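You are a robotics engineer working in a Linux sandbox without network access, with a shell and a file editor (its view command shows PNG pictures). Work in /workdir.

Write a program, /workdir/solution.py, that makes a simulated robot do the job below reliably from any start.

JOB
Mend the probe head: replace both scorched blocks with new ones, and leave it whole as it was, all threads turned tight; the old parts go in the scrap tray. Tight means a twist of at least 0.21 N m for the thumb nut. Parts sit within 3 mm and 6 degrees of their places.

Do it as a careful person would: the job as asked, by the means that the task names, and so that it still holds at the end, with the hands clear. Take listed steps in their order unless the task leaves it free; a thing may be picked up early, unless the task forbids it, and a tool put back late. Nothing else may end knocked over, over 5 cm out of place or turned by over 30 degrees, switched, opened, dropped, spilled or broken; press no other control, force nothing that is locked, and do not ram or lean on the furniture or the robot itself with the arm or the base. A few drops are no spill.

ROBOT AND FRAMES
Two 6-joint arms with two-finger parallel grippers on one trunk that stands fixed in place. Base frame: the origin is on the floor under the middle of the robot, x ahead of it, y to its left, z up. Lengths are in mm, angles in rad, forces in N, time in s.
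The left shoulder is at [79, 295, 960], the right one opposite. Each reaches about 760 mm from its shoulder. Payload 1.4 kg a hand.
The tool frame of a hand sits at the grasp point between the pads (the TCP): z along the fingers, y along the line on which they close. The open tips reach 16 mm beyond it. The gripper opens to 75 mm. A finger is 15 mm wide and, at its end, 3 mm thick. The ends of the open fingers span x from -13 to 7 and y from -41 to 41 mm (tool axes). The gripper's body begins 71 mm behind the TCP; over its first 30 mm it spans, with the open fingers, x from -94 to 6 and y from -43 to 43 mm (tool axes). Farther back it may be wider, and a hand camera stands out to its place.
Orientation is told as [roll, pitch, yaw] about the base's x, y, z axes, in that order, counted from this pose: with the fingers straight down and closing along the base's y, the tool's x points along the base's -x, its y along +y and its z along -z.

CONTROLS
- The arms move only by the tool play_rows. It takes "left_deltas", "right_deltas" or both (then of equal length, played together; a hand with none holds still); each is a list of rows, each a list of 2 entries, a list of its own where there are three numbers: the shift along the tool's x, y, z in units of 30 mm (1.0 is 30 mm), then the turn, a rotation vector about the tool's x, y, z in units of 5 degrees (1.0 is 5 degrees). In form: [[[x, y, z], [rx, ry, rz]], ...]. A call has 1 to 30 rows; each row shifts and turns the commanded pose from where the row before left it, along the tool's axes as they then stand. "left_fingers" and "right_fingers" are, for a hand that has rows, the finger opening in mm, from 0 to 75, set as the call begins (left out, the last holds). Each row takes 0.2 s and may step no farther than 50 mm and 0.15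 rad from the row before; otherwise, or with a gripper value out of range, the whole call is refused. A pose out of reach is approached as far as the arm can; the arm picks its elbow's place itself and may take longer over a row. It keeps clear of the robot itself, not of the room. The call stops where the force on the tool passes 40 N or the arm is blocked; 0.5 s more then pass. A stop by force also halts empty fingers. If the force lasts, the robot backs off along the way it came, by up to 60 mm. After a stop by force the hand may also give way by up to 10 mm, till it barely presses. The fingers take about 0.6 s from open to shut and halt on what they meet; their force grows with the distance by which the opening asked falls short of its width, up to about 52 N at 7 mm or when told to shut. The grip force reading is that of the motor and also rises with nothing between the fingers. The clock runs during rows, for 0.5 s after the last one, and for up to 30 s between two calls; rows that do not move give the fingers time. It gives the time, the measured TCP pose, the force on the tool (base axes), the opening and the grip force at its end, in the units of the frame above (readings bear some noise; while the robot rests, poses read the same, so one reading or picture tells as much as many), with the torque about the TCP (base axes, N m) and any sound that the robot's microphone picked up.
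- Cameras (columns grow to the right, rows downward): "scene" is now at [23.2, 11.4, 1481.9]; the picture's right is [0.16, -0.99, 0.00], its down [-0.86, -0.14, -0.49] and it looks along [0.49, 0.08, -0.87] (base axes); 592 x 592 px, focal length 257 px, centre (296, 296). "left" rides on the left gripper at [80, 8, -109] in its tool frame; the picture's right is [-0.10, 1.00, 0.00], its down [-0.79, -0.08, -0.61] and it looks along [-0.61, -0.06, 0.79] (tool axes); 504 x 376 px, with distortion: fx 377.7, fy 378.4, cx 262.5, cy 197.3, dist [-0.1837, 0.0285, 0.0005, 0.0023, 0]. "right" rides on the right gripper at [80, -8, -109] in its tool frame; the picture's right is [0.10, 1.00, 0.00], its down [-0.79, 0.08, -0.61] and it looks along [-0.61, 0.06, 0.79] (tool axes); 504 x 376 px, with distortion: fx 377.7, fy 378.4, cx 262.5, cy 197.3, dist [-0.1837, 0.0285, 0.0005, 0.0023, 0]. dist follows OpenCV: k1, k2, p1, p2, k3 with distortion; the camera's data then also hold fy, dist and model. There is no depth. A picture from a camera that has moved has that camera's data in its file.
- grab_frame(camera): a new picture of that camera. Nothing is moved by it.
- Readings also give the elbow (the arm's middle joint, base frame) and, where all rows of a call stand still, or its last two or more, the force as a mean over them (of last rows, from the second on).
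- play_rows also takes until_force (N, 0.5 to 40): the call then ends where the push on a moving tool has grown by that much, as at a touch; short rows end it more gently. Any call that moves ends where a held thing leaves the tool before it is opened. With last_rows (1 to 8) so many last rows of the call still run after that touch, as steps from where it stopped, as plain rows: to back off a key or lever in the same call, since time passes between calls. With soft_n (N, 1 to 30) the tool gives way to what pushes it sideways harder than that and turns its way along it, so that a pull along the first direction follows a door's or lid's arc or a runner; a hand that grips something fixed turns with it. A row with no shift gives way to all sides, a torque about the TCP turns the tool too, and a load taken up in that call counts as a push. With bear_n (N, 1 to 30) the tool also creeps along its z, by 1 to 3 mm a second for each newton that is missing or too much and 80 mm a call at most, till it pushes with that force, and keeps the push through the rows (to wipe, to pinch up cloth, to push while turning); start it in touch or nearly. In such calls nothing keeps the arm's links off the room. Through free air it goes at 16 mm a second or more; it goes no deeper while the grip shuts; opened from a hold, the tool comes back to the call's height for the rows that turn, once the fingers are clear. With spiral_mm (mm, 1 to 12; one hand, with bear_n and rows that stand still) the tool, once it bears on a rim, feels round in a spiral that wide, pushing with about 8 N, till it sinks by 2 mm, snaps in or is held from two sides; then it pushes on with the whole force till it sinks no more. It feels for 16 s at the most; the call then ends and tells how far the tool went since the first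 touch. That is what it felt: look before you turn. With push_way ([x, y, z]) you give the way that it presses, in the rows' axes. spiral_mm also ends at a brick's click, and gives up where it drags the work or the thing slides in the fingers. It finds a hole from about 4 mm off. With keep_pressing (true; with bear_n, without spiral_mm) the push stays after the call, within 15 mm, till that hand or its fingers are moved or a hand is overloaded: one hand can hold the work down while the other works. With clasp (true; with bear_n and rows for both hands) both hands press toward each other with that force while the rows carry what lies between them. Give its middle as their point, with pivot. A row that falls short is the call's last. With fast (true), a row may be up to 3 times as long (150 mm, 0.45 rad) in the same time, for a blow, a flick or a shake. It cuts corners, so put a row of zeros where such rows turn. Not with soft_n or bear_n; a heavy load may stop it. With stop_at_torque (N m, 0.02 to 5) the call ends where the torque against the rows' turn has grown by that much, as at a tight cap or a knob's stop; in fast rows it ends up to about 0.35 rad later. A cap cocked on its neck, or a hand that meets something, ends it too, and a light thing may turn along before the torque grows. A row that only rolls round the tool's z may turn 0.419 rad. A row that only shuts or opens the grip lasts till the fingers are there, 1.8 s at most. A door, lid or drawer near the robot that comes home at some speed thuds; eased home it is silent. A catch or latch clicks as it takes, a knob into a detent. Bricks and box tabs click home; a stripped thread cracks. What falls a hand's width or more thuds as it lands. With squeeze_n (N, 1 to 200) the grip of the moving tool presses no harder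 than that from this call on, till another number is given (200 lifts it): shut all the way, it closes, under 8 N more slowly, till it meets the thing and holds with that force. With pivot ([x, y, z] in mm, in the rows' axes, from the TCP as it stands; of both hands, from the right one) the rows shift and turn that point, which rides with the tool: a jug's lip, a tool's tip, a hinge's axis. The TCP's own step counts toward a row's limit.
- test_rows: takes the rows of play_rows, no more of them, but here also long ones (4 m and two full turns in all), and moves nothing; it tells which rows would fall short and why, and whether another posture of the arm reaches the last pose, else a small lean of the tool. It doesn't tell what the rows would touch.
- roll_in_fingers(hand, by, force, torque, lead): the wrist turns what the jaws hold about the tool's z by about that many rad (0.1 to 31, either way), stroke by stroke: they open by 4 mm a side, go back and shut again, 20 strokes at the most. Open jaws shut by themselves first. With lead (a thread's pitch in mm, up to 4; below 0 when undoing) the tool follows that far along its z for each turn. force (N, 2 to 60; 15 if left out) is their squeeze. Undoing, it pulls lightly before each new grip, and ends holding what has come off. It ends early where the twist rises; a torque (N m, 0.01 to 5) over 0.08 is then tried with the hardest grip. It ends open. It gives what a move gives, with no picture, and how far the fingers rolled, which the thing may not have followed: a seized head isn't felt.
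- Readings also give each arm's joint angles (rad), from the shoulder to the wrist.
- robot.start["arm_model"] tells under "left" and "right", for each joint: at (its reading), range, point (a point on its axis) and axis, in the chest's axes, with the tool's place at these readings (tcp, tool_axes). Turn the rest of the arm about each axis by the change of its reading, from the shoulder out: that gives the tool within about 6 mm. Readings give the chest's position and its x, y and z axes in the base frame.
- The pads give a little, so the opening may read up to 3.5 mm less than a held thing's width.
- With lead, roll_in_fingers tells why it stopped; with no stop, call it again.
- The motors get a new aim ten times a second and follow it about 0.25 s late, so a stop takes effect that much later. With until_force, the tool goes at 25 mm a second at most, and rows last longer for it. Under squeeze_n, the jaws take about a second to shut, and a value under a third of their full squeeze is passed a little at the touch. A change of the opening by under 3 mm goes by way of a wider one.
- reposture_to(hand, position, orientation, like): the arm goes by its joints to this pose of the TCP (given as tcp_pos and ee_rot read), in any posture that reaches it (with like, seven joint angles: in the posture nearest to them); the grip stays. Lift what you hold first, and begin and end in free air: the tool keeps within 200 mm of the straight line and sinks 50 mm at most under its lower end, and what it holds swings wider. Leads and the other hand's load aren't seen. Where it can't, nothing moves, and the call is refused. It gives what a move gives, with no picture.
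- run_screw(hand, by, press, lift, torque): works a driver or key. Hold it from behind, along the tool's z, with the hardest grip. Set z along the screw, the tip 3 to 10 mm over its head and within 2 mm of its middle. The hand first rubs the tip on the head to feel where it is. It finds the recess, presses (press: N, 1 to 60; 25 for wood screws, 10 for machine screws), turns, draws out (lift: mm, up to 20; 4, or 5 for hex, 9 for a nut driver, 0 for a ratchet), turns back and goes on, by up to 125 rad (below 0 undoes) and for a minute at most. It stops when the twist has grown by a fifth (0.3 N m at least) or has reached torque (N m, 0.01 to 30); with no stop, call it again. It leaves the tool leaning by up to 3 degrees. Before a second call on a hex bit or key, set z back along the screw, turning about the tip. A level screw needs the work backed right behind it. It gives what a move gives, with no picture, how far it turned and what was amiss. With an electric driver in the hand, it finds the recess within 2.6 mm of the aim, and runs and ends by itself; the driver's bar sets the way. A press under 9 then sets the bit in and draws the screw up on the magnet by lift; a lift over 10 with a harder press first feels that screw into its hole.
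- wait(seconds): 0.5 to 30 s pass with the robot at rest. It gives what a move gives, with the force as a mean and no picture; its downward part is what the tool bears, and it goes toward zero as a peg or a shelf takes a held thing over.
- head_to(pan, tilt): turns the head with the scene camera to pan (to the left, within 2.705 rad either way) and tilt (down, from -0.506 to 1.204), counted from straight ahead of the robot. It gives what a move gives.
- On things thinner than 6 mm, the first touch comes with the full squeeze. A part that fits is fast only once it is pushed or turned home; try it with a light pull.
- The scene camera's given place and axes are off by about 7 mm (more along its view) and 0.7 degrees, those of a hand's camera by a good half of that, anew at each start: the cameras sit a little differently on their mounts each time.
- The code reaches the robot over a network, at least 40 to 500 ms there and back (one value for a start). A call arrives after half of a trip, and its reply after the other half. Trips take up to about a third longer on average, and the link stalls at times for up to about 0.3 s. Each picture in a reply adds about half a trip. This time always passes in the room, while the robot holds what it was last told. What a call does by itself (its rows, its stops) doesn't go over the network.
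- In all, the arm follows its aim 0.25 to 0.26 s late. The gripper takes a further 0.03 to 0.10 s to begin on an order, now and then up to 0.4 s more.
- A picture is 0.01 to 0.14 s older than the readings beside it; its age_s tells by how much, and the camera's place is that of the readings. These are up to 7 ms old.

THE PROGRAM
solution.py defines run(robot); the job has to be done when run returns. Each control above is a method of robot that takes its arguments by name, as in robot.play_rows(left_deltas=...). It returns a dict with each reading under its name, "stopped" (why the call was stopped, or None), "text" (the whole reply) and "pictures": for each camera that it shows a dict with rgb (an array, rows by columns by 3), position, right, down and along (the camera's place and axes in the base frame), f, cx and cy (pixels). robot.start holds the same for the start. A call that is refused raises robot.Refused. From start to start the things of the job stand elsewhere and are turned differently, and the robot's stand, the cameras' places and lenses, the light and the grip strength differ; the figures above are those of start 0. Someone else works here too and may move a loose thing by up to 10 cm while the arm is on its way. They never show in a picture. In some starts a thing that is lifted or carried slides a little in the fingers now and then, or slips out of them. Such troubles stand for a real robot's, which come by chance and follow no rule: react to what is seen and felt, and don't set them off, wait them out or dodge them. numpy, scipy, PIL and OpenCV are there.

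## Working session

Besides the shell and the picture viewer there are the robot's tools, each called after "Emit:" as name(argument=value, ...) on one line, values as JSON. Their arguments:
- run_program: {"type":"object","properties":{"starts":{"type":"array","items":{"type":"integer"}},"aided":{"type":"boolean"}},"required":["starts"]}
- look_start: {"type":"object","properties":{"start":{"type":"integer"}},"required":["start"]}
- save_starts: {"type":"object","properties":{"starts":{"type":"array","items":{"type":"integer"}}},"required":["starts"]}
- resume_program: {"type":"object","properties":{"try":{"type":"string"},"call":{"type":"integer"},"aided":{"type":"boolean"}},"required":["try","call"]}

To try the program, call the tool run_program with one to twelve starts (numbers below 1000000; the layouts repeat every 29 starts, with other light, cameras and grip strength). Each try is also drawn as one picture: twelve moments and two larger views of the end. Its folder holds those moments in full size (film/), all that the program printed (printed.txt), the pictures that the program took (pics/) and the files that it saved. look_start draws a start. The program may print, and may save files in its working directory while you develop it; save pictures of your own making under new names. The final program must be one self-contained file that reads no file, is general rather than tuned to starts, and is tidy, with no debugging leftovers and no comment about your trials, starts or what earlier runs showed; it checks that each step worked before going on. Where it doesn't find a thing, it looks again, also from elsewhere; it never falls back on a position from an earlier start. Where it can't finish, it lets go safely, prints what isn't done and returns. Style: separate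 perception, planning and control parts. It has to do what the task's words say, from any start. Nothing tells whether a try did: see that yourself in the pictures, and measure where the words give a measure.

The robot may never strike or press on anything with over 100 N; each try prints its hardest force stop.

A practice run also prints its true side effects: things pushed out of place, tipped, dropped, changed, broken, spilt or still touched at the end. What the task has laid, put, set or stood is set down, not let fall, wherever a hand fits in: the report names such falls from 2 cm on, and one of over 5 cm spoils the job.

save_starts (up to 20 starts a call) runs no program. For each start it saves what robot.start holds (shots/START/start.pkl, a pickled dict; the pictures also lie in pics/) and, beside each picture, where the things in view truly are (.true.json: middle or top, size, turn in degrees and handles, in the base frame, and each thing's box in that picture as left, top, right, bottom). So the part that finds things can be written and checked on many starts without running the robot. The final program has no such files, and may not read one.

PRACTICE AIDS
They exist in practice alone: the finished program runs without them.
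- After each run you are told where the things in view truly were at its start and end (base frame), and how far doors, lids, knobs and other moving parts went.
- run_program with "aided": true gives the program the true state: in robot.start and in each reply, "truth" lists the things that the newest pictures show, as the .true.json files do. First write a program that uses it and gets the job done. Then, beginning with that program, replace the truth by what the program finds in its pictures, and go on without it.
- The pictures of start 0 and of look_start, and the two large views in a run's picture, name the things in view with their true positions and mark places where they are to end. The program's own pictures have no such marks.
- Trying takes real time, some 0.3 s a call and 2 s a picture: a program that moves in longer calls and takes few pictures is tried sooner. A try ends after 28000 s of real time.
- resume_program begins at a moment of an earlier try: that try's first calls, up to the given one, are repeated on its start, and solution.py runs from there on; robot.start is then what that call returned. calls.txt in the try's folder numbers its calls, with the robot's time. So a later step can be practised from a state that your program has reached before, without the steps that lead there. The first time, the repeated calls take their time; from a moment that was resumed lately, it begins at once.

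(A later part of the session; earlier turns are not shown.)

```bash
cd /workdir; n=$(grep -n "STEP screw the left" runs/019_start41/trace.txt | cut -d: -f1); dev/tv 019_start41 $((n+8)) $((n+112)) | cut -c1-150 | sed -E 's/ Tz [-0-9.]+ w [0-9.]+//'
```

```text
[313] l settle<take tcp [-178.2 -76.7 23.8] lag [-0.5 0.7 -1.6] [0.1 0 0.2] F [-1 1 1] 
[314] l set_fingers<take f=0 tcp [-178.7 -76.6 23] lag [-0.6 0.2 -0.8] [0 -0.1 0.1] F [0 0 0] 
[315] l take<pick tcp [-179.4 -77.3 38.1] lag [0 -0.5 2.1] [-0.1 -0.2 0.1] F [1 0 -2] load [-181.8 -73.3 15.2] 
[316] l travel<align tcp [-89.3 -3.5 91.9] lag [0.1 1.4 -0.7] [0.2 -0.2 0.4] F [-4 2 -1] load [-92.5 -0.2 68.9] 
[318] LOOK l look_with_load<align<put_on<screw_on fixed=True [-1.6 -1.3 0.1] [0.04 -0.14 -0.05] tilt 20
 hold (array([-0.5, 0 , 0.6]), array([0 , -0.2, 0])) 
[319] l settle<align tcp [-88.7 -4.5 91.8] lag [0.4 1.9 -0.3] [0.2 -0.1 0.2] F [-6 3 0] load [-92.4 -0.6 68.4] 
[320] l settle<align tcp [-90.3 -3.9 91.9] lag [0.3 1.4 -0.4] [0.2 -0.1 0.1] F [1 -2 0] load [-94 -0.1 68.5] 
[321] l align<put_on tcp [-90.4 -3.2 81.9] lag [-0.3 1.3 -1.9] [0.1 -0.1 0.1] F [-4 2 0] load [-94.2 0.7 58.5] 
[323] LOOK l look_with_load<align<put_on<screw_on fixed=True [-0.2 -0.5 0.3] [0.01 -0.04 -0.04] tilt 20
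 hold (array([-0.6, -0.1, 0.8]), array([-0.1, -0.2, 0])) 
[324] l sink<feel_in tcp [-90 -2.4 76.9] lag [-1.1 0.9 -2] [0 -0.2 0] F [-2 2 2] load [-93.9 1.5 53.4] 
[325] l sink<feel_in tcp [-90.1 -2.9 76.5] lag [-0.6 0.8 -4.1] [0.1 -0.1 -0.1] F [3 -2 6] load [-93.9 1.1 53.1] 
[326] l sink<feel_in tcp [-90.4 -3 76.3] lag [-0.5 0.5 -6.4] [0 -0.1 0] F [2 -3 10] load [-94.3 1 52.9] 
[327] l feel_in<put_on tcp [-89.5 -3.2 76.8] lag [-1 1.1 -3.8] [0.1 0.1 0.1] F [3 -3 6] load [-93.4 0.9 53.3] 
[328] l circle_round<feel_in tcp [-89.9 -3 76.3] lag [-1.2 0.8 -3.3] [0.1 0 0.1] F [-4 2 4] load [-93.7 1.1 52.8] 
[329] l sink<feel_in tcp [-89.8 -3.1 76.1] lag [-1.1 0.9 -5.7] [0 0 0] F [-3 3 7] load [-93.6 0.9 52.7] 
[330] l sink<feel_in tcp [-89.9 -3.4 75.6] lag [-0.7 0.7 -7.6] [0 0 0.2] F [2 -2 14] load [-93.8 0.6 52.1] 
[331] l feel_in<put_on tcp [-90 -3.2 76] lag [-1.3 0.7 -5] [0 0.2 0.1] F [-1 1 10] load [-93.9 0.8 52.5] 
[332] l circle_round<feel_in tcp [-89.8 -3.2 76.1] lag [-1.3 0.9 -5.1] [0.1 0.2 0.2] F [2 -3 9] load [-93.7 0.9 52.7] 
[333] l sink<feel_in tcp [-90.1 -3.1 75.6] lag [-1.4 0.6 -7.1] [0 0.2 0.1] F [-2 1 10] load [-94 0.9 52.1] 
[334] l feel_in<put_on tcp [-89.8 -3.2 76.2] lag [-2 0.9 -4.7] [0.1 0.3 0.1] F [1 0 7] load [-93.7 0.9 52.8] 
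[335] l circle_round<feel_in tcp [-90.3 -2.8 76.3] lag [-2.5 0.5 -4.8] [-0.1 0.2 0] F [1 -2 8] load [-94.2 1.3 52.8] 
[336] l sink<feel_in tcp [-89.9 -3.1 75.9] lag [-2.1 0.8 -6.9] [-0.1 0.3 0.1] F [2 -2 11] load [-93.9 1 52.5] 
[337] l sink<feel_in tcp [-90.1 -3.2 75.5] lag [-2 0.6 -9] [0 0.4 0] F [1 -2 14] load [-94 0.9 52.1] 
[338] l lift_off<put_on tcp [-90.5 -5.4 87.3] lag [0 0.2 4.3] [-0.4 -0.2 0.1] F [1 0 -1] load [-94.6 -1.5 63.8] 
[339] l travel<align tcp [-89.8 -3.1 91.8] lag [-0.8 0.4 -0.1] [-0.3 0 0.1] F [-2 2 0] load [-93.8 0.8 68.3] 
[341] LOOK l look_with_load<align<put_on<screw_on fixed=True [-0.6 -0.3 -0.6] [0.09 -0.08 -0.03] tilt 20
 hold (array([-0.5, 0 , 0.6]), array([0 , -0.1, 0])) 
[342] l align<put_on tcp [-89.8 -4 82.3] lag [-0.1 0 -2] [-0.2 0 0.1] F [-1 0 0] load [-93.6 -0.2 59] 
[344] LOOK l look_with_load<align<put_on<screw_on fixed=True [0.4 0.1 0.4] [0.03 0 -0.03] tilt 20
 hold (array([-0.5, -0.1, 0.6]), array([-0.1, -0.2, 0])) 
[345] l sink<feel_in tcp [-90.5 -3.7 76.6] lag [0.1 -0.8 -1.7] [-0.1 0.1 0] F [-1 -1 5] load [-94.4 0.2 53.2] 
[346] l sink<feel_in tcp [-90.7 -3.8 76.2] lag [0.2 -1 -3.8] [-0.1 0.1 0] F [2 -2 9] load [-94.6 0.1 52.9] 
[347] l sink<feel_in tcp [-90.7 -3.8 75.7] lag [0.2 -1 -5.8] [-0.2 0 0] F [-2 1 8] load [-94.6 0.1 52.3] 
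[348] l feel_in<put_on tcp [-90.3 -3.6 76.2] lag [-0.1 -1 -3.3] [-0.2 -0.1 0] F [-6 3 4] load [-94.2 0.2 52.8] 
[349] l circle_round<feel_in tcp [-90.1 -3.9 76.3] lag [0.2 -0.8 -3.4] [-0.1 -0.1 -0.1] F [3 -1 7] load [-94 -0.1 52.9] 
[350] l sink<feel_in tcp [-90.1 -4.2 75.8] lag [0.5 -0.8 -5.4] [0 0 0] F [2 -1 11] load [-93.9 -0.3 52.4] 
[351] l sink<feel_in tcp [-89.8 -4.2 75.4] lag [0.5 -0.5 -7.5] [-0.1 -0.1 0.1] F [-3 2 10] load [-93.7 -0.4 52] 
[352] l feel_in<put_on tcp [-90.5 -3.6 76.2] lag [0.2 -1 -5.3] [-0.1 -0.1 -0.1] F [2 -2 10] load [-94.4 0.2 52.8] 
[353] l circle_round<feel_in tcp [-90 -3.7 76] lag [0.2 -0.5 -5.1] [-0.2 -0.1 0.1] F [-5 2 8] load [-93.9 0.2 52.6] 
[354] l sink<feel_in tcp [-89.9 -3.7 75.4] lag [0.3 -0.4 -7.1] [-0.2 -0.1 0.1] F [-2 1 9] load [-93.8 0.1 52.1] 
[355] l feel_in<put_on tcp [-89.7 -3.8 75.7] lag [0.3 0 -4.4] [-0.2 -0.1 0.1] F [-2 0 8] load [-93.6 0.1 52.4] 
[356] l circle_round<feel_in tcp [-90.8 -2.9 75.8] lag [-0.5 -1 -4.5] [-0.1 -0.2 0] F [1 -2 9] load [-94.6 0.8 52.4] 
[357] l sink<feel_in tcp [-90.4 -3.2 75.3] lag [-0.2 -0.6 -6.5] [-0.1 -0.2 0] F [-1 -1 11] load [-94.2 0.5 51.9] 
[358] l sink<feel_in tcp [-90.4 -3.5 75] lag [0.1 -0.6 -8.7] [-0.1 -0.2 0] F [-2 1 14] load [-94.2 0.3 51.6] 
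[359] l lift_off<put_on tcp [-90.2 -3 88.4] lag [-0.7 -0.4 3.3] [-0.2 -0.3 0] F [0 0 -1] load [-94.1 0.8 65] 
[360] l travel<align tcp [-90.2 -2.9 88.5] lag [-1 0.1 3.1] [-0.4 -0.2 0] F [0 0 -1] load [-94.1 0.8 65.1] 
[362] LOOK l look_with_load<align<put_on<screw_on fixed=True [-0.2 0.1 -1] [-0.03 0.11 0.01] tilt 20
 hold (array([-0.5, -0.1, 0.6]), array([0 , -0.1, 0])) 
[363] l align<put_on tcp [-89.6 -3.3 82] lag [-0.4 0.8 1] [-0.2 -0.1 0.2] F [-3 3 -1] load [-93.4 0.4 58.6] 
[364] l settle<align tcp [-90 -3.1 82.2] lag [-1 0.8 0.8] [-0.2 -0.1 0] F [-1 1 -1] load [-93.9 0.6 58.8] 
[365] l settle<align tcp [-90.6 -4.2 80.7] lag [-0.4 0.4 2.3] [-0.4 -0.2 0.1] F [2 -2 0] load [-94.5 -0.5 57.3] 
[367] LOOK l look_with_load<align<put_on<screw_on fixed=True [0.1 0.5 0.4] [0 -0.01 0] tilt 20
 hold (array([-0.6, -0.1, 0.7]), array([0 , -0.1, 0])) 
[368] l settle<align tcp [-91.6 -4.2 79.7] lag [0.1 -0.8 3.3] [-0.2 -0.2 -0.1] F [4 -3 -2] load [-95.4 -0.4 56.3] 
[369] l settle<align tcp [-90.3 -2.2 82.4] lag [-1.7 -0.5 0.7] [0 0.2 -0.1] F [-2 0 -1] load [-94 1.7 59] 
[370] l sink<feel_in tcp [-90.6 -1.8 77.6] lag [-2 -0.8 -0.5] [0 0.2 -0.1] F [0 0 0] load [-94.3 2.1 54.2] 
[371] l sink<feel_in tcp [-90.2 -2.4 76] lag [-1.4 -0.4 -1.4] [-0.1 0.1 -0.1] F [0 0 4] load [-93.9 1.5 52.6] 
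[372] l sink<feel_in tcp [-90.7 -2.6 75.4] lag [-1.2 -0.9 -3.3] [-0.1 0.3 -0.1] F [2 -2 8] load [-94.4 1.4 52] 
[373] l sink<feel_in tcp [-90.6 -3 75.4] lag [-0.8 -0.8 -5.7] [0 0.4 -0.1] F [3 -3 9] load [-94.3 1.1 52] 
[374] l feel_in<put_on tcp [-89.9 -3 75.5] lag [-1.6 -0.3 -2.8] [0.2 0.4 -0.1] F [-4 2 5] load [-93.5 1.1 52.1] 
[375] l circle_round<feel_in tcp [-89.6 -2.8 75.7] lag [-1.8 0 -3] [0 0.4 0] F [-3 2 3] load [-93.2 1.2 52.3] 
[376] l sink<feel_in tcp [-89.6 -3.1 75.1] lag [-1.5 0 -5] [0 0.3 0] F [-3 2 6] load [-93.2 0.9 51.7] 
[377] l sink<feel_in tcp [-90.4 -2.8 75] lag [-1.8 -0.8 -7.3] [0 0.4 -0.1] F [-2 1 9] load [-94.1 1.2 51.5] 
[378] l feel_in<put_on tcp [-90.3 -2.8 75.7] lag [-2.6 -0.7 -5] [0 0.5 -0.1] F [2 -2 6] load [-93.9 1.3 52.3] 
[379] l circle_round<feel_in tcp [-90 -3.1 75.4] lag [-2.2 -0.4 -4.7] [0.3 0.4 0] F [2 0 8] load [-93.5 0.9 52] 
[380] l sink<feel_in tcp [-89.6 -3.5 75] lag [-1.9 0 -6.8] [0.2 0.4 0] F [0 1 9] load [-93.2 0.6 51.6] 
[381] l sink<feel_in tcp [-90 -3.3 74.7] lag [-2 -0.4 -9] [0.3 0.5 0] F [2 -2 12] load [-93.5 0.7 51.3] 
[382] l feel_in<put_on tcp [-89.5 -3.5 75.3] lag [-2.4 0.3 -6.5] [0.3 0.6 0] F [2 -1 11] load [-93.1 0.6 51.8] 
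[383] l circle_round<feel_in tcp [-90.6 -2.9 75.3] lag [-3 -0.8 -6.5] [0.1 0.8 0] F [2 -2 9] load [-94.3 1.3 51.9] 
[384] l sink<feel_in tcp [-90.1 -3.2 74.4] lag [-2.7 -0.3 -8.1] [0.1 0.8 0] F [2 -2 13] load [-93.8 1 51] 
[385] l swing<put_on tcp [-96.5 1.5 76.1] lag [-0.1 2.7 -4.6] [0.8 0.1 -0.8] F [1 -1 7] load [-90.9 0.1 52.8] 
[386] l comes_up<put_on tcp [-98 1.2 80.8] lag [0.1 1.2 -0.2] [0.4 -0.1 -0.4] F [3 -1 0] load [-92.6 -0.3 57.4] 
[387] l comes_up<put_on tcp [-99.1 0.2 85.1] lag [1 0.1 1.9] [0.3 -0.4 -0.4] F [1 0 -2] load [-93.8 -1.4 61.7] 
[388] l travel<align tcp [-90.5 -2.9 91.5] lag [-1 -0.2 0.2] [0.3 0 0.2] F [0 1 0] load [-94.1 1 68.1] 
[390] LOOK l look_with_load<align<put_on<screw_on fixed=True [1.2 1.4 0.3] [-0.01 -0.09 0.19] tilt 20
 hold (array([-0.4, 0 , 0.7]), array([-0., -0., 0])) 
[391] l settle<align tcp [-90.8 -4.2 90] lag [0.3 -0.2 2.1] [0.2 -0.3 0.2] F [5 -3 -1] load [-94.4 -0.5 66.5] 
[392] l align<put_on tcp [-91.1 -4.3 83.3] lag [0.5 -0.6 -0.7] [0.2 -0.1 0.1] F [0 0 0] load [-94.7 -0.5 59.8] 
[393] l settle<align tcp [-90 -2.9 81.8] lag [-0.5 -0.1 -1.2] [0.3 0 0.2] F [2 -1 -1] load [-93.6 0.9 58.3] 
[394] l settle<align tcp [-90.8 -4 80.2] lag [-0.1 -0.8 0.4] [0.2 -0.3 0.1] F [2 -1 -1] load [-94.4 -0.2 56.7] 
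[396] LOOK l look_with_load<align<put_on<screw_on fixed=True [-0.3 -0.4 -0.2] [0.05 -0.03 -0.03] tilt 20
 hold (array([-0.3, 0 , 0.6]), array([-0.1, -0.1, 0])) 
[397] l sink<feel_in tcp [-91.2 -4.1 77.7] lag [-0.1 -1.2 -0.9] [0.2 -0.1 0.1] F [2 -1 0] load [-94.7 -0.5 54.3] 
[398] l sink<feel_in tcp [-90.6 -4.3 76] lag [0.1 -0.6 -1.7] [0.2 -0.1 0.1] F [-2 1 1] load [-94.1 -0.7 52.6] 
[399] l sink<feel_in tcp [-90.4 -4.4 72.2] lag [0.2 -0.4 -0.4] [0.2 -0.3 0.1] F [-3 1 -1] load [-93.9 -0.8 48.7] 
[400] l sink<feel_in tcp [-90.5 -4.5 72.1] lag [0.3 -0.5 -2.8] [0.2 -0.1 0.1] F [3 -2 6] load [-94 -0.8 48.7] 
[401] l sink<feel_in tcp [-91.3 -4.3 71.5] lag [0.2 -1.3 -4.7] [0.1 -0.2 -0.1] F [3 -2 8] load [-94.8 -0.7 48] 
[402] l swing<put_on tcp [-99.8 1.4 71.1] lag [-0.1 -0.8 -2.6] [0.1 0 -0.8] F [-3 2 4] load [-94.7 0.1 47.7] 
[403] l comes_up<put_on tcp [-99.6 1.8 72.5] lag [-0.5 -0.6 3.1] [0.2 0.1 -0.8] F [-4 2 -6] load [-94.5 0.5 49.1] 
[404] l comes_up<put_on tcp [-99.5 2.2 73.9] lag [-0.9 -0.5 8.1] [0.1 0 -0.3] F [-2 0 -13] load [-94.4 0.8 50.5] 
[405] l comes_up<put_on tcp [-100.1 1.6 71.1] lag [-0.3 -1.1 -2.7] [0 -0.1 -0.3] F [0 -1 6] load [-95.1 0.2 47.7] 
[406] l swing<swing_back f=41 tcp [-91.5 -2.2 74] lag [-1 -0.7 -1.4] [0.2 -0.2 0.2] F [-4 3 0] 
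[407] l swing<stroke f=20 tcp [-97.1 1.2 72.1] lag [0 1.2 0] [0.5 0.1 -0.8] F [5 -2 3] 
[408] l swing<swing_back f=41 tcp [-91.5 -3.1 71.6] lag [0 -0.8 0.6] [0.1 0.5 0] F [-4 3 1] 
[410] LOOK l see_nut<run_down<screw_on fixed=True [0.7 -0.2 0.8] [-0.19 -0.12 0.08] tilt 20
 rise 6.2 reckoned 7.3
[411] l swing<stroke f=20 tcp [-97.2 1.2 72.1] lag [0 1.1 -0.4] [-0.1 0.2 -1] F [7 -5 2] 
[412] l swing<swing_back f=41 tcp [-90.1 -2.7 72.6] lag [-0.6 0.7 -1] [0 0.1 -0.2] F [-2 1 0] 
[413] l swing<stroke f=20 tcp [-98 1.4 71.8] lag [-0.3 0.4 -0.7] [0.3 -0.1 -0.6] F [-1 -1 -1] 
[414] l swing<swing_back f=41 tcp [-91.3 -2.2 71.2] lag [-1 -0.5 -0.1] [0.2 0 0] F [1 0 1] 
[415] l swing<stroke f=20 tcp [-97 0.8 70.2] lag [0.3 1.3 0.5] [0.1 0.2 -0.7] F [-3 1 -1] 
[416] l swing<swing_back f=41 tcp [-90.4 -2.9 71.9] lag [-0.3 0.4 -1.2] [0.1 0.4 -0.1] F [-3 2 1] 
[417] l swing<stroke f=20 tcp [-97.6 1.1 70] lag [0 0.7 0] [0.1 0 -0.9] F [-5 1 0] 
```

```bash
cd /workdir; for n in $(grep -n "does not come up" runs/019_start43/trace.txt | cut -d: -f1); do dev/tv 019_start43 $((n-4)) $((n+6)) | cut -c1-170; done
```

```text
[294] l take<pick tcp [17.1 -0.5 37.7] lag [4.1 0.2 3.2] [0.1 -0.5 0.1] F [0 0 0] Tz -0.01 w 35.9 
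[295] l settle<take tcp [16.6 -0.6 36.7] lag [4.6 -0.1 3.4] [-0.1 -0.7 0.1] F [-2 2 2] Tz 0.03 w 35.9 
[296] l set_fingers<take f=0 tcp [17.9 0.8 36.4] lag [2.6 -0.2 3.7] [-0.2 -0.4 0.1] F [0 0 2] Tz 0.02 w 23.0 
[297] l take<pick tcp [17 0.8 56.2] lag [3.2 -0.9 8] [-0.2 -0.7 0.1] F [0 -1 -1] Tz -0.01 w 23.0 load [17.9 0.7 27.7] 
TROUBLE the block from socket 3 does not come up
[298] l come_clear tcp [18.3 0.9 74.6] lag [2.1 -0.1 6.5] [-0.1 -0.6 0.1] F [3 -3 -2] Tz 0.03 w 23.0 load [19.3 0.8 46.1] 
STEP set the block from socket 3 down from call 298 t 629.0
[299] l travel<put_down tcp [-151.9 95.3 44.1] lag [1.6 0.1 2.3] [0.1 -0.5 -0.2] F [0 0 1] Tz 0.01 w 23.0 load [-151.1 94.6 15.7] 
[301] LOOK l look_with_load<put_down<set_aside fixed=True [-1.2 -0.1 0] [0.15 0.04 -0.01] tilt 1
 hold (array([0.2, -0.1, -0.5]), array([0.2, -0.1, -0.2])) 
[302] l move<put_down tcp [-151.9 94.8 32.6] lag [2.2 0.4 2.4] [-0.1 -0.3 0] F [-1 0 1] Tz 0.0 w 23.0 load [-151.3 94.3 4.7] 
[484] l settle<take tcp [-0.6 118 24.9] lag [3.5 0.6 5.2] [0 -0.1 -0.1] F [1 0 0] Tz 0.03 w 64.0 
[485] l take<pick tcp [-1.3 118.1 19.2] lag [4 0 4.4] [-0.2 -0.5 -0.1] F [-1 0 0] Tz 0.02 w 64.0 
[486] l set_fingers<take f=0 tcp [-0.6 118.5 19] lag [3.2 0.2 4.6] [-0.3 -0.4 0] F [0 0 1] Tz 0.01 w 51.3 
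[487] l take<pick tcp [-0.6 119 33.2] lag [2.8 -0.2 8.4] [-0.3 -0.4 -0.1] F [0 0 -2] Tz -0.01 w 51.3 load [0.6 119 14.2] 
TROUBLE the guard plate does not come up
[488] l come_clear tcp [-0.1 118.3 49.8] lag [3 0.6 8.3] [-0.3 -0.4 0] F [1 0 -2] Tz -0.06 w 51.3 load [1.1 118.3 30.8] 
[489] l come_clear tcp [0.2 119.2 43.8] lag [2.1 0.2 3] [-0.2 -0.2 -0.1] F [-1 0 0] Tz -0.02 w 51.3 load [1.5 119.2 24.8] 
[490] l let_go<come_clear tcp [-1.5 118.9 43.9] lag [3.5 -0.8 6] [-0.3 -0.5 -0.1] F [3 -1 -2] Tz -0.02 w 51.3 
[491] l set_fingers<let_go f=60 tcp [-0.6 118.8 44.4] lag [3 -0.1 5.4] [-0.2 -0.4 -0.1] F [-2 2 1] Tz -0.02 w 60.2 
[492] l let_go<come_clear tcp [0.2 119 71.8] lag [2.3 0.3 8] [-0.4 -0.5 -0.1] F [1 1 -2] Tz 0.0 w 60.2 
STEP find the guard plate from call 492 t 970.0
```

```bash
cd /workdir; ls; wc -l src/*.py
```

```text
dev
old
pics
runs
shots
solution.py
src
start0
v
   120 src/a_geometry.py
   303 src/b_vision.py
   171 src/c_models.py
   295 src/d_finding.py
   143 src/e_kinematics.py
   282 src/f_planning.py
   184 src/g_grasps.py
   189 src/h_arm.py
   233 src/i_looking.py
   245 src/j_handling.py
   165 src/k_nuts.py
   155 src/l_job.py
  2485 total
```

```bash
cd /workdir; cat src/f_planning.py
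```

```text
# =============================================================================
# Planning, part 2: what stands where, and which poses and ways are free
# =============================================================================

MOUNT = Shape().box(300, 810, 850, 897, x=3)
PARK_RADIUS, PARK_HEIGHT, PARK_SWING = 150.0, 990.0, 14 * DEG
TILTS = np.array([0, 10, 20, 28, 35, 41, 46, 50, -12, -24, -34, -42]) * DEG
LEAST_ROOM, LEAST_GAP, TRAVEL_GAP = 0.05, 0.7, 12.0
# How far a way rises and how far it is drawn toward the shoulder, in the order of preference.
DETOURS = sorted(itertools.product((0, 15, 30, 50, 80, 120, 160, 200), (0, 60, 130, 220, 320)),
                 key=lambda detour: detour[0] + 0.3 * detour[1])


class Part:
    """A loose part. Its state: "fitted" in the head, "loose", "held", "lost" or "scrapped"."""

    def __init__(self, name, kind, place, seat=None):
        self.name, self.kind, self.place, self.seat = name, kind, place, seat
        self.state = "loose" if seat is None else "fitted"
        self.secure = seat is not None

    @property
    def form(self):
        return FORMS[self.kind]

    def is_round_from_above(self):
        return self.form.round and abs(self.place[2, 2]) > 0.9

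    def stands_free(self):
        """Whether it stands upright on the bench or in a tray."""
        return lean_of(self.place) < 3 * DEG and self.place[2, 3] < BENCH_Z + TRAY_FLOOR + 1


class Scene:
    """Everything that is known about the bench."""

    def __init__(self, head):
        self.head, self.leaflet, self.trays, self.parts, self.bench = head, None, {}, [], BenchMap()
        self.kept_free = Shape()

    def seat(self, x, height):
        return self.head @ pose([x, 0, height])

    def those(self, kind, *states):
        return [part for part in self.parts if part.kind == kind and (not states or part.state in states)]

    def tray_at(self, point):
        """The colour of the tray that a point lies in, or None."""
        return next((colour for colour, place in self.trays.items() if within(point, place, TRAY_SIZES[colour])), None)

    def floor_at(self, point):
        """How high above the bench a thing stands at this point."""
        for plate in self.those("plate", "fitted", "loose"):
            if within(point, plate.place, PLATE_SIZE):
                return plate.place[2, 3] + PLATE_SIZE[2] - BENCH_Z
        return BASE_TOP if within(point, self.head, BASE_SIZE) else TRAY_FLOOR if self.tray_at(point) else 0.0

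    def standing(self, place):
        """The pose of a thing that stands upright at this place."""
        return upright([*place[:2, 3], BENCH_Z + self.floor_at(place[:3, 3])], yaw_of(place))

    def lay(self, part, place):
        """Notes where a loose part is. Of its two like poses, it is given the one nearer to its last."""
        if lean_of(place) < TIPPED and place[:3, 0] @ part.place[:3, 0] < 0:
            place = place @ upright([0, 0, 0], math.pi)
        part.place = place
        part.state = "scrapped" if part.kind == "old" and self.tray_at(place[:3, 3]) == "red" else "loose"

    def found(self, part, place):
        """Notes where a lost part is. A nut or the plate counts as fitted if it is down on the studs."""
        self.lay(part, place)
        play = {"nut": THREAD_TOP - NUT_SEAT + 1.8, "plate": 2.5}.get(part.kind)
        if play and np.linalg.norm(place[:3, 3] - part.seat[:3, 3]) < play:
            part.state, part.secure = "fitted", part.kind == "plate"
            part.place = part.seat if part.secure else part.place

    def open_seats(self, part):
        return self.empty_sockets() if part.kind in ("old", "new") else [part.seat]

    def move_tray(self, colour, place):
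        """Gives a tray a new pose. What stands in it goes along."""
        old = self.trays.get(colour, place)
        place = upright([*place[:2, 3], BENCH_Z], yaw_of(old) + wrap(yaw_of(place) - yaw_of(old), math.pi))
        for part in self.parts:
            if self.tray_at(part.place[:3, 3]) == colour:
                part.place = place @ inverse(old) @ part.place
        self.trays[colour] = place

    def obstacles(self, without=None):
        shape = Shape().add(BASE, self.head, only_hiding=True)
        for x in STUD_X:
            shape.add(STUD, self.seat(x, 0), only_hiding=True)
        for colour, place in self.trays.items():
            shape.add(TRAYS[colour], place, only_hiding=True)
        if self.leaflet is not None:
            shape.add(LEAFLET, self.leaflet, only_hiding=True)
        for part in self.parts:
            if part is not without and part.state not in ("held", "lost"):
                shape.add(part.form.shape, part.place, only_hiding=True)
        return shape

    def landmark(self, without=None):
        """The head with what is fitted to it, in its own frame."""
        shape, to_head = Shape().add(BASE), inverse(self.head)
        fitted = [part for part in self.parts if part.state == "fitted"]
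        for part in fitted:
            shape.add(part.form.shape, to_head @ part.place, only_hiding=part is without or not part.secure)
        for x in STUD_X:
            shape.add(STUD, pose([x, 0, 0]))
        for seat in self.empty_sockets():
            shape.add(SOCKET, to_head @ shifted(seat, -UP * BLOCK_SEAT))
        return shape

    def empty_sockets(self):
        taken = [part.place[:3, 3] for part in self.parts if part.state == "fitted"]
        seats = [self.seat(x, BLOCK_SEAT) for x in SOCKET_X]
        return [seat for seat in seats if all(np.linalg.norm(point - seat[:3, 3]) > 10 for point in taken)]

    def free_spots(self, length, width, yaws, near):
        """Poses on the bare bench for a thing of this size, the nearest and roomiest first."""
        u, v, yaw = (grid.ravel() for grid in np.meshgrid(np.arange(-300, 301, 15), np.arange(-240, 241, 12), yaws))
        places = self.head @ planar(np.column_stack([u, v, 0 * u]), yaw)
        spine = np.outer(np.linspace(-0.5, 0.5, 1 + round(length / width) * 2) * (length - width), [1, 0, 0])
        points = rotate(places[:, None, :3, :3], spine) + places[:, None, :3, 3]
        room = self.bench.room(points).min(axis=1) - width / 2
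        places, points, room = places[room > 8], points[room > 8], room[room > 8]
        solids = self.obstacles().solids + self.kept_free.solids
        room = np.minimum(room, clearance(solids, points + UP * 2, width / 2))
        costs = np.linalg.norm(places[:, :2, 3] - near[:2], axis=1) / 150 + np.maximum(36 - room, 0) / 10
        return ranked(places[room > 8], costs[room > 8])

    def bench_spots(self, part):
        """Upright poses on the bare bench for a part, near its seat or else near the head."""
        near = (self.head if part.seat is None else part.seat)[:3, 3]
        if part.kind == "plate":
            return self.free_spots(*PLATE_SIZE[:2], np.array([0, 15, -15, 35, -35, 60, -60, 90, -90]) * DEG, near)
        return self.free_spots(36, 36, np.arange(0, 360, 30) * DEG, near)

    def scrap_spots(self, block):
        """Poses on the floor of the scrap tray for a block, standing or lying as it does now; the roomiest first."""
        x, y, yaw = (grid.ravel() for grid in np.meshgrid(np.arange(-24, 25, 12), np.arange(-42, 43, 14),
                                                          np.arange(0, 360, 30) * DEG))
        places = self.trays["red"] @ planar(np.column_stack([x, y, 0 * x + TRAY_FLOOR]), yaw)
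        room = np.minimum(*(np.array(TRAY_SIZES["red"][:2]) / 2 - TRAY_WALL - np.abs(np.column_stack([x, y]))).T)
        for part in self.parts:
            if part is not block and part.state in ("loose", "scrapped"):
                room = np.minimum(room, np.linalg.norm(places[:, :2, 3] - part.place[:2, 3], axis=1) - 19)
        places = places[room > 24] @ block.form.resting(block.place[:3, :3])
        return ranked(places, np.maximum(38 - room[room > 24], 0) / 12)


def within(point, place, size):
    return bool((np.abs(apply(inverse(place), point)[:2]) < np.array(size[:2]) / 2).all())


def ranked(places, costs):
    order = np.argsort(costs)
    return places[order], costs[order]


def clearance(solids, points, radii):
    """For each row of balls, their least distance from the convex solids."""
    points = np.asarray(points, np.float32)
    least = np.full(points.shape[:-2], 60.0)
    if points.size:
        flat = points.reshape(-1, 3)
        middle, half = (flat.max(axis=0) + flat.min(axis=0)) / 2, np.ptp(flat, axis=0) / 2
        for normals, offsets in solids:
            if (normals @ middle - np.abs(normals) @ half - offsets).max() - np.max(radii) < 60:
                gaps = (normals.astype(np.float32) @ flat.T - offsets.astype(np.float32)[:, None]).max(axis=0)
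                least = np.minimum(least, (gaps.reshape(points.shape[:-1]) - radii).min(axis=-1))
    return least


def hand_balls(opening):
    """Balls (x, y, z, radius) that fill out the hand, in the tool's frame. The large ones include a margin."""
    levels = ((17.5, -6, 3), (12, -11, 4), (5, -17, 5), (-2, -23, 6.3), (-10, -30, 7.6), (-28, -45, 15), (-50, -60, 25))
    fingers = [[5.5 + share * (back - 5.5), way * (opening / 2 + out * thickness * (1 - 0.6 * share)), z, 0]
               for z, back, thickness in levels for share in (0, 0.5, 1) for out in (0, 1) for way in (-1, 1)]
    body = [[x, y, -86, 21] for x in (-80, -45, -10) for y in (-30, 0, 30)]
    rest = [[86, 0, -116, 31], [40, 0, -125, 22], [-44, 0, -135, 45], [-44, 0, -185, 45], [-44, 0, -240, 58]]
    return np.array(fingers + body + rest, float)


def park_pose(model, swing=PARK_SWING):
    """High and near its own shoulder, swung outward a little."""
    yaw = math.copysign(1, model.linkage.shoulder[1]) * swing
    return hand_pose([*model.linkage.shoulder[:2] + PARK_RADIUS * np.array([math.cos(yaw), math.sin(yaw)]),
                      PARK_HEIGHT], yaw)


def sweep(model, start, end):
    """The way by the joints, kept to an even slope."""
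    ends = model.aim(np.array([start, end]))[1]
    shares = np.linspace(0, 1, 2 + int(np.abs(ends[1] - ends[0]) @ [40, 25, 25, 15, 15, 9]))[1:]
    tools = model.true_pose(ends[0] + np.outer(shares, ends[1] - ends[0]))
    level = tools.copy()
    level[:, 2, 3] = start[2, 3] + shares * (end[2, 3] - start[2, 3])
    return level if model.aim(level, 2)[2].min() > 0.02 else tools


class Space:
    """The room that one arm has, with the other one parked. The part is the one that it grips or is to grip."""

    def __init__(self, model, scene, opening, part=None, hold=None):
        self.model, self.balls = model, hand_balls(opening)
        parked = Shape().box(300, 190, PARK_HEIGHT - 25, 1400, 190, -1.12 * model.linkage.shoulder[1])
        self.solids = scene.obstacles(part).solids + MOUNT.solids + parked.solids + [(UP[None], np.array([BENCH_Z]))]
        self.load = None if part is None or hold is None else apply(hold, part.form.corners)

    def gaps(self, tools, loaded=False):
        balls = self.balls
        if loaded and self.load is not None:
            balls = np.vstack([balls, np.column_stack([self.load, np.zeros(len(self.load))])])
        points = balls[:, :3] @ np.swapaxes(tools[:, :3, :3], 1, 2) + tools[:, None, :3, 3]
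        return clearance(self.solids, points, balls[:, 3])

    def costs(self, tools, rise=25.0, least_room=LEAST_ROOM):
        """How awkward each pose is; endless where the hand can't be there, or can't rise from there."""
        room = self.model.linkage.solve(tools)[1]
        near = np.flatnonzero(room > -0.6)
        costs = np.full(len(tools), np.inf)
        if len(near):
            room = np.minimum(*(self.model.aim(shifted(tools[near], UP * up), 2)[2] for up in (0, rise)))
            near, room = near[room > least_room], room[room > least_room]
            gaps = self.gaps(tools[near])
            gaps = np.minimum(gaps, self.gaps(shifted(tools[near], UP * rise)))
            tilt = np.arccos(np.clip(-tools[near, 2, 2], -1, 1))
            costs[near] = np.where(gaps > LEAST_GAP, 2 * tilt ** 2 + 6 * np.maximum(0.25 - room, 0)
                                   + 0.15 * np.maximum(5 - gaps, 0), np.inf)
        return costs

    def headroom(self, tool):
        """How far the joints let the hand rise straight up from a pose."""
        room = self.model.aim(shifted(np.tile(tool, (40, 1, 1)), np.outer(np.arange(1, 41) * 5.0, UP)), 2)[2]
        return 5.0 * np.cumprod(room > 0.025).sum()

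    def route(self, start, goal):
        """Poses on a free way: up, across and down, as low as it can be. None if there is none."""
        ends = np.array([start, goal])
        needs = np.minimum(self.gaps(ends, True), TRAVEL_GAP) - 1.5
        direct = straight(start, goal, 8)
        if near_each_other(start, goal, 45) and self.gaps(direct, True).min() > needs.min():
            return direct
        outward = (ends[:, :3, 3] - self.model.linkage.shoulder) * [1, 1, 0]
        best, best_spare, headroom = None, -6.0, [self.headroom(end) for end in ends]
        for rise, pull in DETOURS:
            raised = shifted(ends, np.clip(ends[:, 2, 3].min() + rise - ends[:, 2, 3], 0, headroom)[:, None] * UP)
            pulls = np.clip(np.linalg.norm(outward, axis=1) - 240, 0, pull)
            first, last = turning = shifted(raised, -unit(outward) * pulls[:, None])
            if (pull and pulls.max() < 0.5 * pull) or self.model.aim(turning, 2)[2].min() < 0.02:
                continue
            out, back = polyline(start, raised[0], first), polyline(last, raised[1], goal)
            across = sweep(self.model, first, last)
            spare = min(self.gaps(across, True).min() - (TRAVEL_GAP - 1.5), self.gaps(out, True).min() - needs[0],
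                        self.gaps(back, True).min() - needs[1])
            way = np.concatenate([out, across, back])
            if spare > best_spare and self.model.aim(way[3:], 2)[2].min() > 0:
                best, best_spare = way, spare
            if best_spare >= 0:
                break
        return best

    def route_by(self, start, middle, goal):
        legs = [self.route(start, middle), self.route(middle, goal)]
        return None if any(leg is None for leg in legs) else np.concatenate(legs)


def polyline(*corners):
    return np.concatenate([straight(start, end, 12) for start, end in zip(corners, corners[1:])])


def near_each_other(a, b, distance=25.0):
    change = difference(a, b)
    return np.linalg.norm(change[:3]) < distance and np.linalg.norm(change[3:]) < 10 * DEG


def squared(hold):
    """A part's pose in the tool's frame once the closing fingers have turned its nearest face square to them."""
    axis = hold[:3, np.abs(hold[1, :3]).argmax()]
    spin = np.cross(axis * np.sign(axis[1]), [0, 1, 0])
    return pose(hold[:3, 3], turn(unit(spin) * math.asin(min(1.0, np.linalg.norm(spin)))) @ hold[:3, :3])
```

```bash
cd /workdir; cat src/h_arm.py
```

```text
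# =============================================================================
# Control, part 1: moving one arm and keeping track of where its hand truly is
# =============================================================================

ROW_SHIFT, ROW_TURN, ROWS_PER_CALL = 30.0, 5 * DEG, 30


class Trouble(Exception):
    """A step did not work out."""


class NoWay(Trouble):
    """No free way to a pose was found, and nothing has moved."""


class Link:
    """The robot, with its newest readings."""

    def __init__(self, robot):
        self.robot, self.readings = robot, robot.start
        self.balances = {camera: Picture(data).balance for camera, data in robot.start["pictures"].items()}

    def call(self, name, **arguments):
        try:
            reply = getattr(self.robot, name)(**arguments)
        except self.robot.Refused as refusal:
            raise Trouble(f"{name} was refused: {refusal}") from refusal
        if "left_tcp_pos" in reply:
            self.readings = reply
        return reply

    def picture(self, camera):
        """A picture, taken once the arms have stopped swaying."""
        self.call("wait", seconds=0.6)
        picture = Picture(self.call("grab_frame", camera=camera)["pictures"][camera], self.balances[camera])
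        self.balances[camera] = picture.balance
        return picture


class Arm:
    """One arm. Poses are true ones in the base frame, unless they are called read or commanded.

    Its load has a pose in the tool's frame as it was gripped, the grasp, and one as it was last seen, the hold.
    """

    def __init__(self, link, side):
        self.link, self.side = link, side
        start = link.robot.start
        chest = pose(start["chest position"], Rotation.from_matrix(np.transpose(start["chest axes"])).as_matrix())
        self.model = ArmModel(side, Linkage(start["arm_model"][side], chest))
        self.command = self.read()
        self.tool_in_camera = inverse(Picture(start["pictures"][side]).given_pose) @ self.read()
        self.parked, self.calibrated = False, False
        self.load, self.grasp, self.hold, self.width = None, None, None, 0.0

    def reading(self, name):
        return np.array(self.link.readings[f"{self.side}_{name}"], float)

    def opening(self):
        return float(self.reading("gripper_width"))

    def read(self):
        axes = Rotation.from_euler("xyz", self.reading("ee_rot")).as_matrix() @ FINGERS_DOWN
        return pose(self.reading("tcp_pos"), axes)

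    def joints(self):
        return self.model.linkage.solve(self.read())[0]

    def where(self):
        return corrected(self.read(), self.model.error(self.joints(), self.read()))

    def camera(self):
        return self.where() @ inverse(self.tool_in_camera)

    def picture(self):
        """A picture with the fingers masked. Until the arm is calibrated, they show where the camera sits."""
        picture = self.link.picture(self.side)
        if not self.calibrated:
            fit = find_tool(picture, self.side, self.opening(), self.tool_in_camera)
            self.tool_in_camera = fit.place if fit.support > 0.5 else self.tool_in_camera
        hide_fingers(picture, self.side, self.opening(), self.tool_in_camera)
        return picture

    def locate(self, picture, shape, place, hint=None):
        """The hand's true pose from a picture of a shape whose place is known, and how sure that is; or None."""
        axes, guess = self.camera()[:3, :3].T, inverse(self.camera()) @ place
        best = None
        for widening in (1.5, 4.0):
            root = self.model.doubt(self.joints()) * widening
            shifts, turns = axes @ root[:3], axes @ root[3:]
            twists = np.vstack([shifts + np.cross(self.tool_in_camera[:3, 3], turns.T).T, turns])
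            fits = [fit_shape(picture, shape, guess, twists)]
            if fits[0].support < 0.62 or np.abs(turns).max() > DEG:
                fits.append(fit_shape(picture, shape, guess, twists, search_shape(picture, shape, guess, twists)))
            if hint is not None:
                fits.append(fit_shape(picture, shape, guess, twists, inverse(self.camera()) @ hint))
            fit = max(fits, key=lambda each: each.support)
            if fit.support > (0.45 if best is None else best[0] + 0.05) and fit.count > 25:
                scale = np.linalg.inv(root)
                best = (fit.support, place @ inverse(fit.place) @ self.tool_in_camera,
                        scale.T @ (fit.information - np.eye(6)) @ scale)
            if fit.support > 0.55 or fit.count < 10 or not self.calibrated:
                break
        return best and best[1:]

    def learn(self, tool, information):
        self.model.learn(self.joints(), self.read(), difference(tool, self.read()), information)

    def learn_height(self, change):
        self.learn(shifted(self.where(), UP * change), np.diag([0, 0, 0.5, 0, 0, 0]))

    def height(self):
        return self.where()[2, 3]

    def lag(self):
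        """How far the command is ahead of the hand: a shift and a turn."""
        return difference(self.command, self.read())

    def anchor(self):
        """In free air the command lies about the reading: draws the reckoned command a little toward that."""
        lag, creep = self.lag(), np.r_[[0.4] * 3, [0.08 * DEG] * 3]
        limits = np.r_[[5.0] * 3, [1.4 * DEG] * 3]
        self.command = corrected(self.read(), np.clip(lag - np.clip(0.25 * lag, -creep, creep), -limits, limits))

    def play(self, commands, fingers=None, **options):
        """Runs the commanded pose through the given ones. Gives the reason if that ended early, else None."""
        self.parked = False
        for first in range(0, len(commands), ROWS_PER_CALL):
            rows, reached = [], self.command
            for command in commands[first:first + ROWS_PER_CALL]:
                step = inverse(reached) @ command
                rows.append([(step[:3, 3] / ROW_SHIFT).tolist(), (turn_vector(step) / ROW_TURN).tolist()])
                reached = command
            arguments = {f"{self.side}_deltas": rows, **options}
            if fingers is not None:
                arguments[f"{self.side}_fingers"] = float(min(fingers, FULL_OPENING))
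            reply = self.link.call("play_rows", **arguments)
            self.command = reached
            if reply["stopped"] or "out of reach" in reply["text"]:
                self.command = self.read()
                return reply["stopped"] or "the pose is out of reach"
        return None

    def glide(self, commands, step=36.0, angle=0.14, pause=0, **options):
        """Runs smoothly through commanded poses, after some rows of rest for the fingers."""
        way = np.concatenate([self.command[None], straight(self.command, commands[0], 10), commands[1:]])
        return self.play([self.command] * pause + list(paced(self.model.linkage, way, step, angle)), **options)

    def follow(self, way, **options):
        return self.glide(self.model.aim(np.array(way))[0], **options)

    def move(self, target, step=24.0, **options):
        return self.follow([target], step=step, **options)

    def nudge(self, change, step=16.0, **options):
        """Moves the commanded pose by a shift and a turn, whatever the hand is doing."""
        return self.glide(corrected(self.command, np.r_[change, 0, 0, 0][:6])[None], step, **options)

    def settle(self, target, across, height, angle, tries=2):
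        """Leads the command on until the hand, which trails it, is this near the target. Only for free air."""
        for _ in range(tries):
            miss = difference(target, self.where())
            off = np.repeat([np.linalg.norm(miss[:2]) > across, abs(miss[2]) > height, np.linalg.norm(miss[3:]) > angle],
                            [2, 1, 3])
            if not off.any() or self.nudge(0.7 * miss * off) or np.abs(self.lag()[:3]).max() > 9:
                break

    def set_fingers(self, opening):
        return self.play([self.command], fingers=opening)

    def holds(self):
        return self.load is not None and self.opening() > 0.55 * self.width

    def load_place(self):
        return self.where() @ self.hold

    def load_up(self, part, width):
        """Notes that the fingers have shut on a part: it is in their middle, and square unless they stand wider."""
        hold = inverse(self.where()) @ part.place
        hold[1, 3] -= apply(hold, part.form.middle)[1]
        self.load, self.width = part, max(width, self.opening())
        self.grasp = self.hold = squared(hold) if self.opening() < width + 2.5 else hold
        part.state, part.secure = "held", False

    def unload(self, state, place=None):
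        """Notes that the hand is rid of its load, and gives that part."""
        part, self.load = self.load, None
        part.state, part.place = state, self.load_place() if place is None else place
        return part
```

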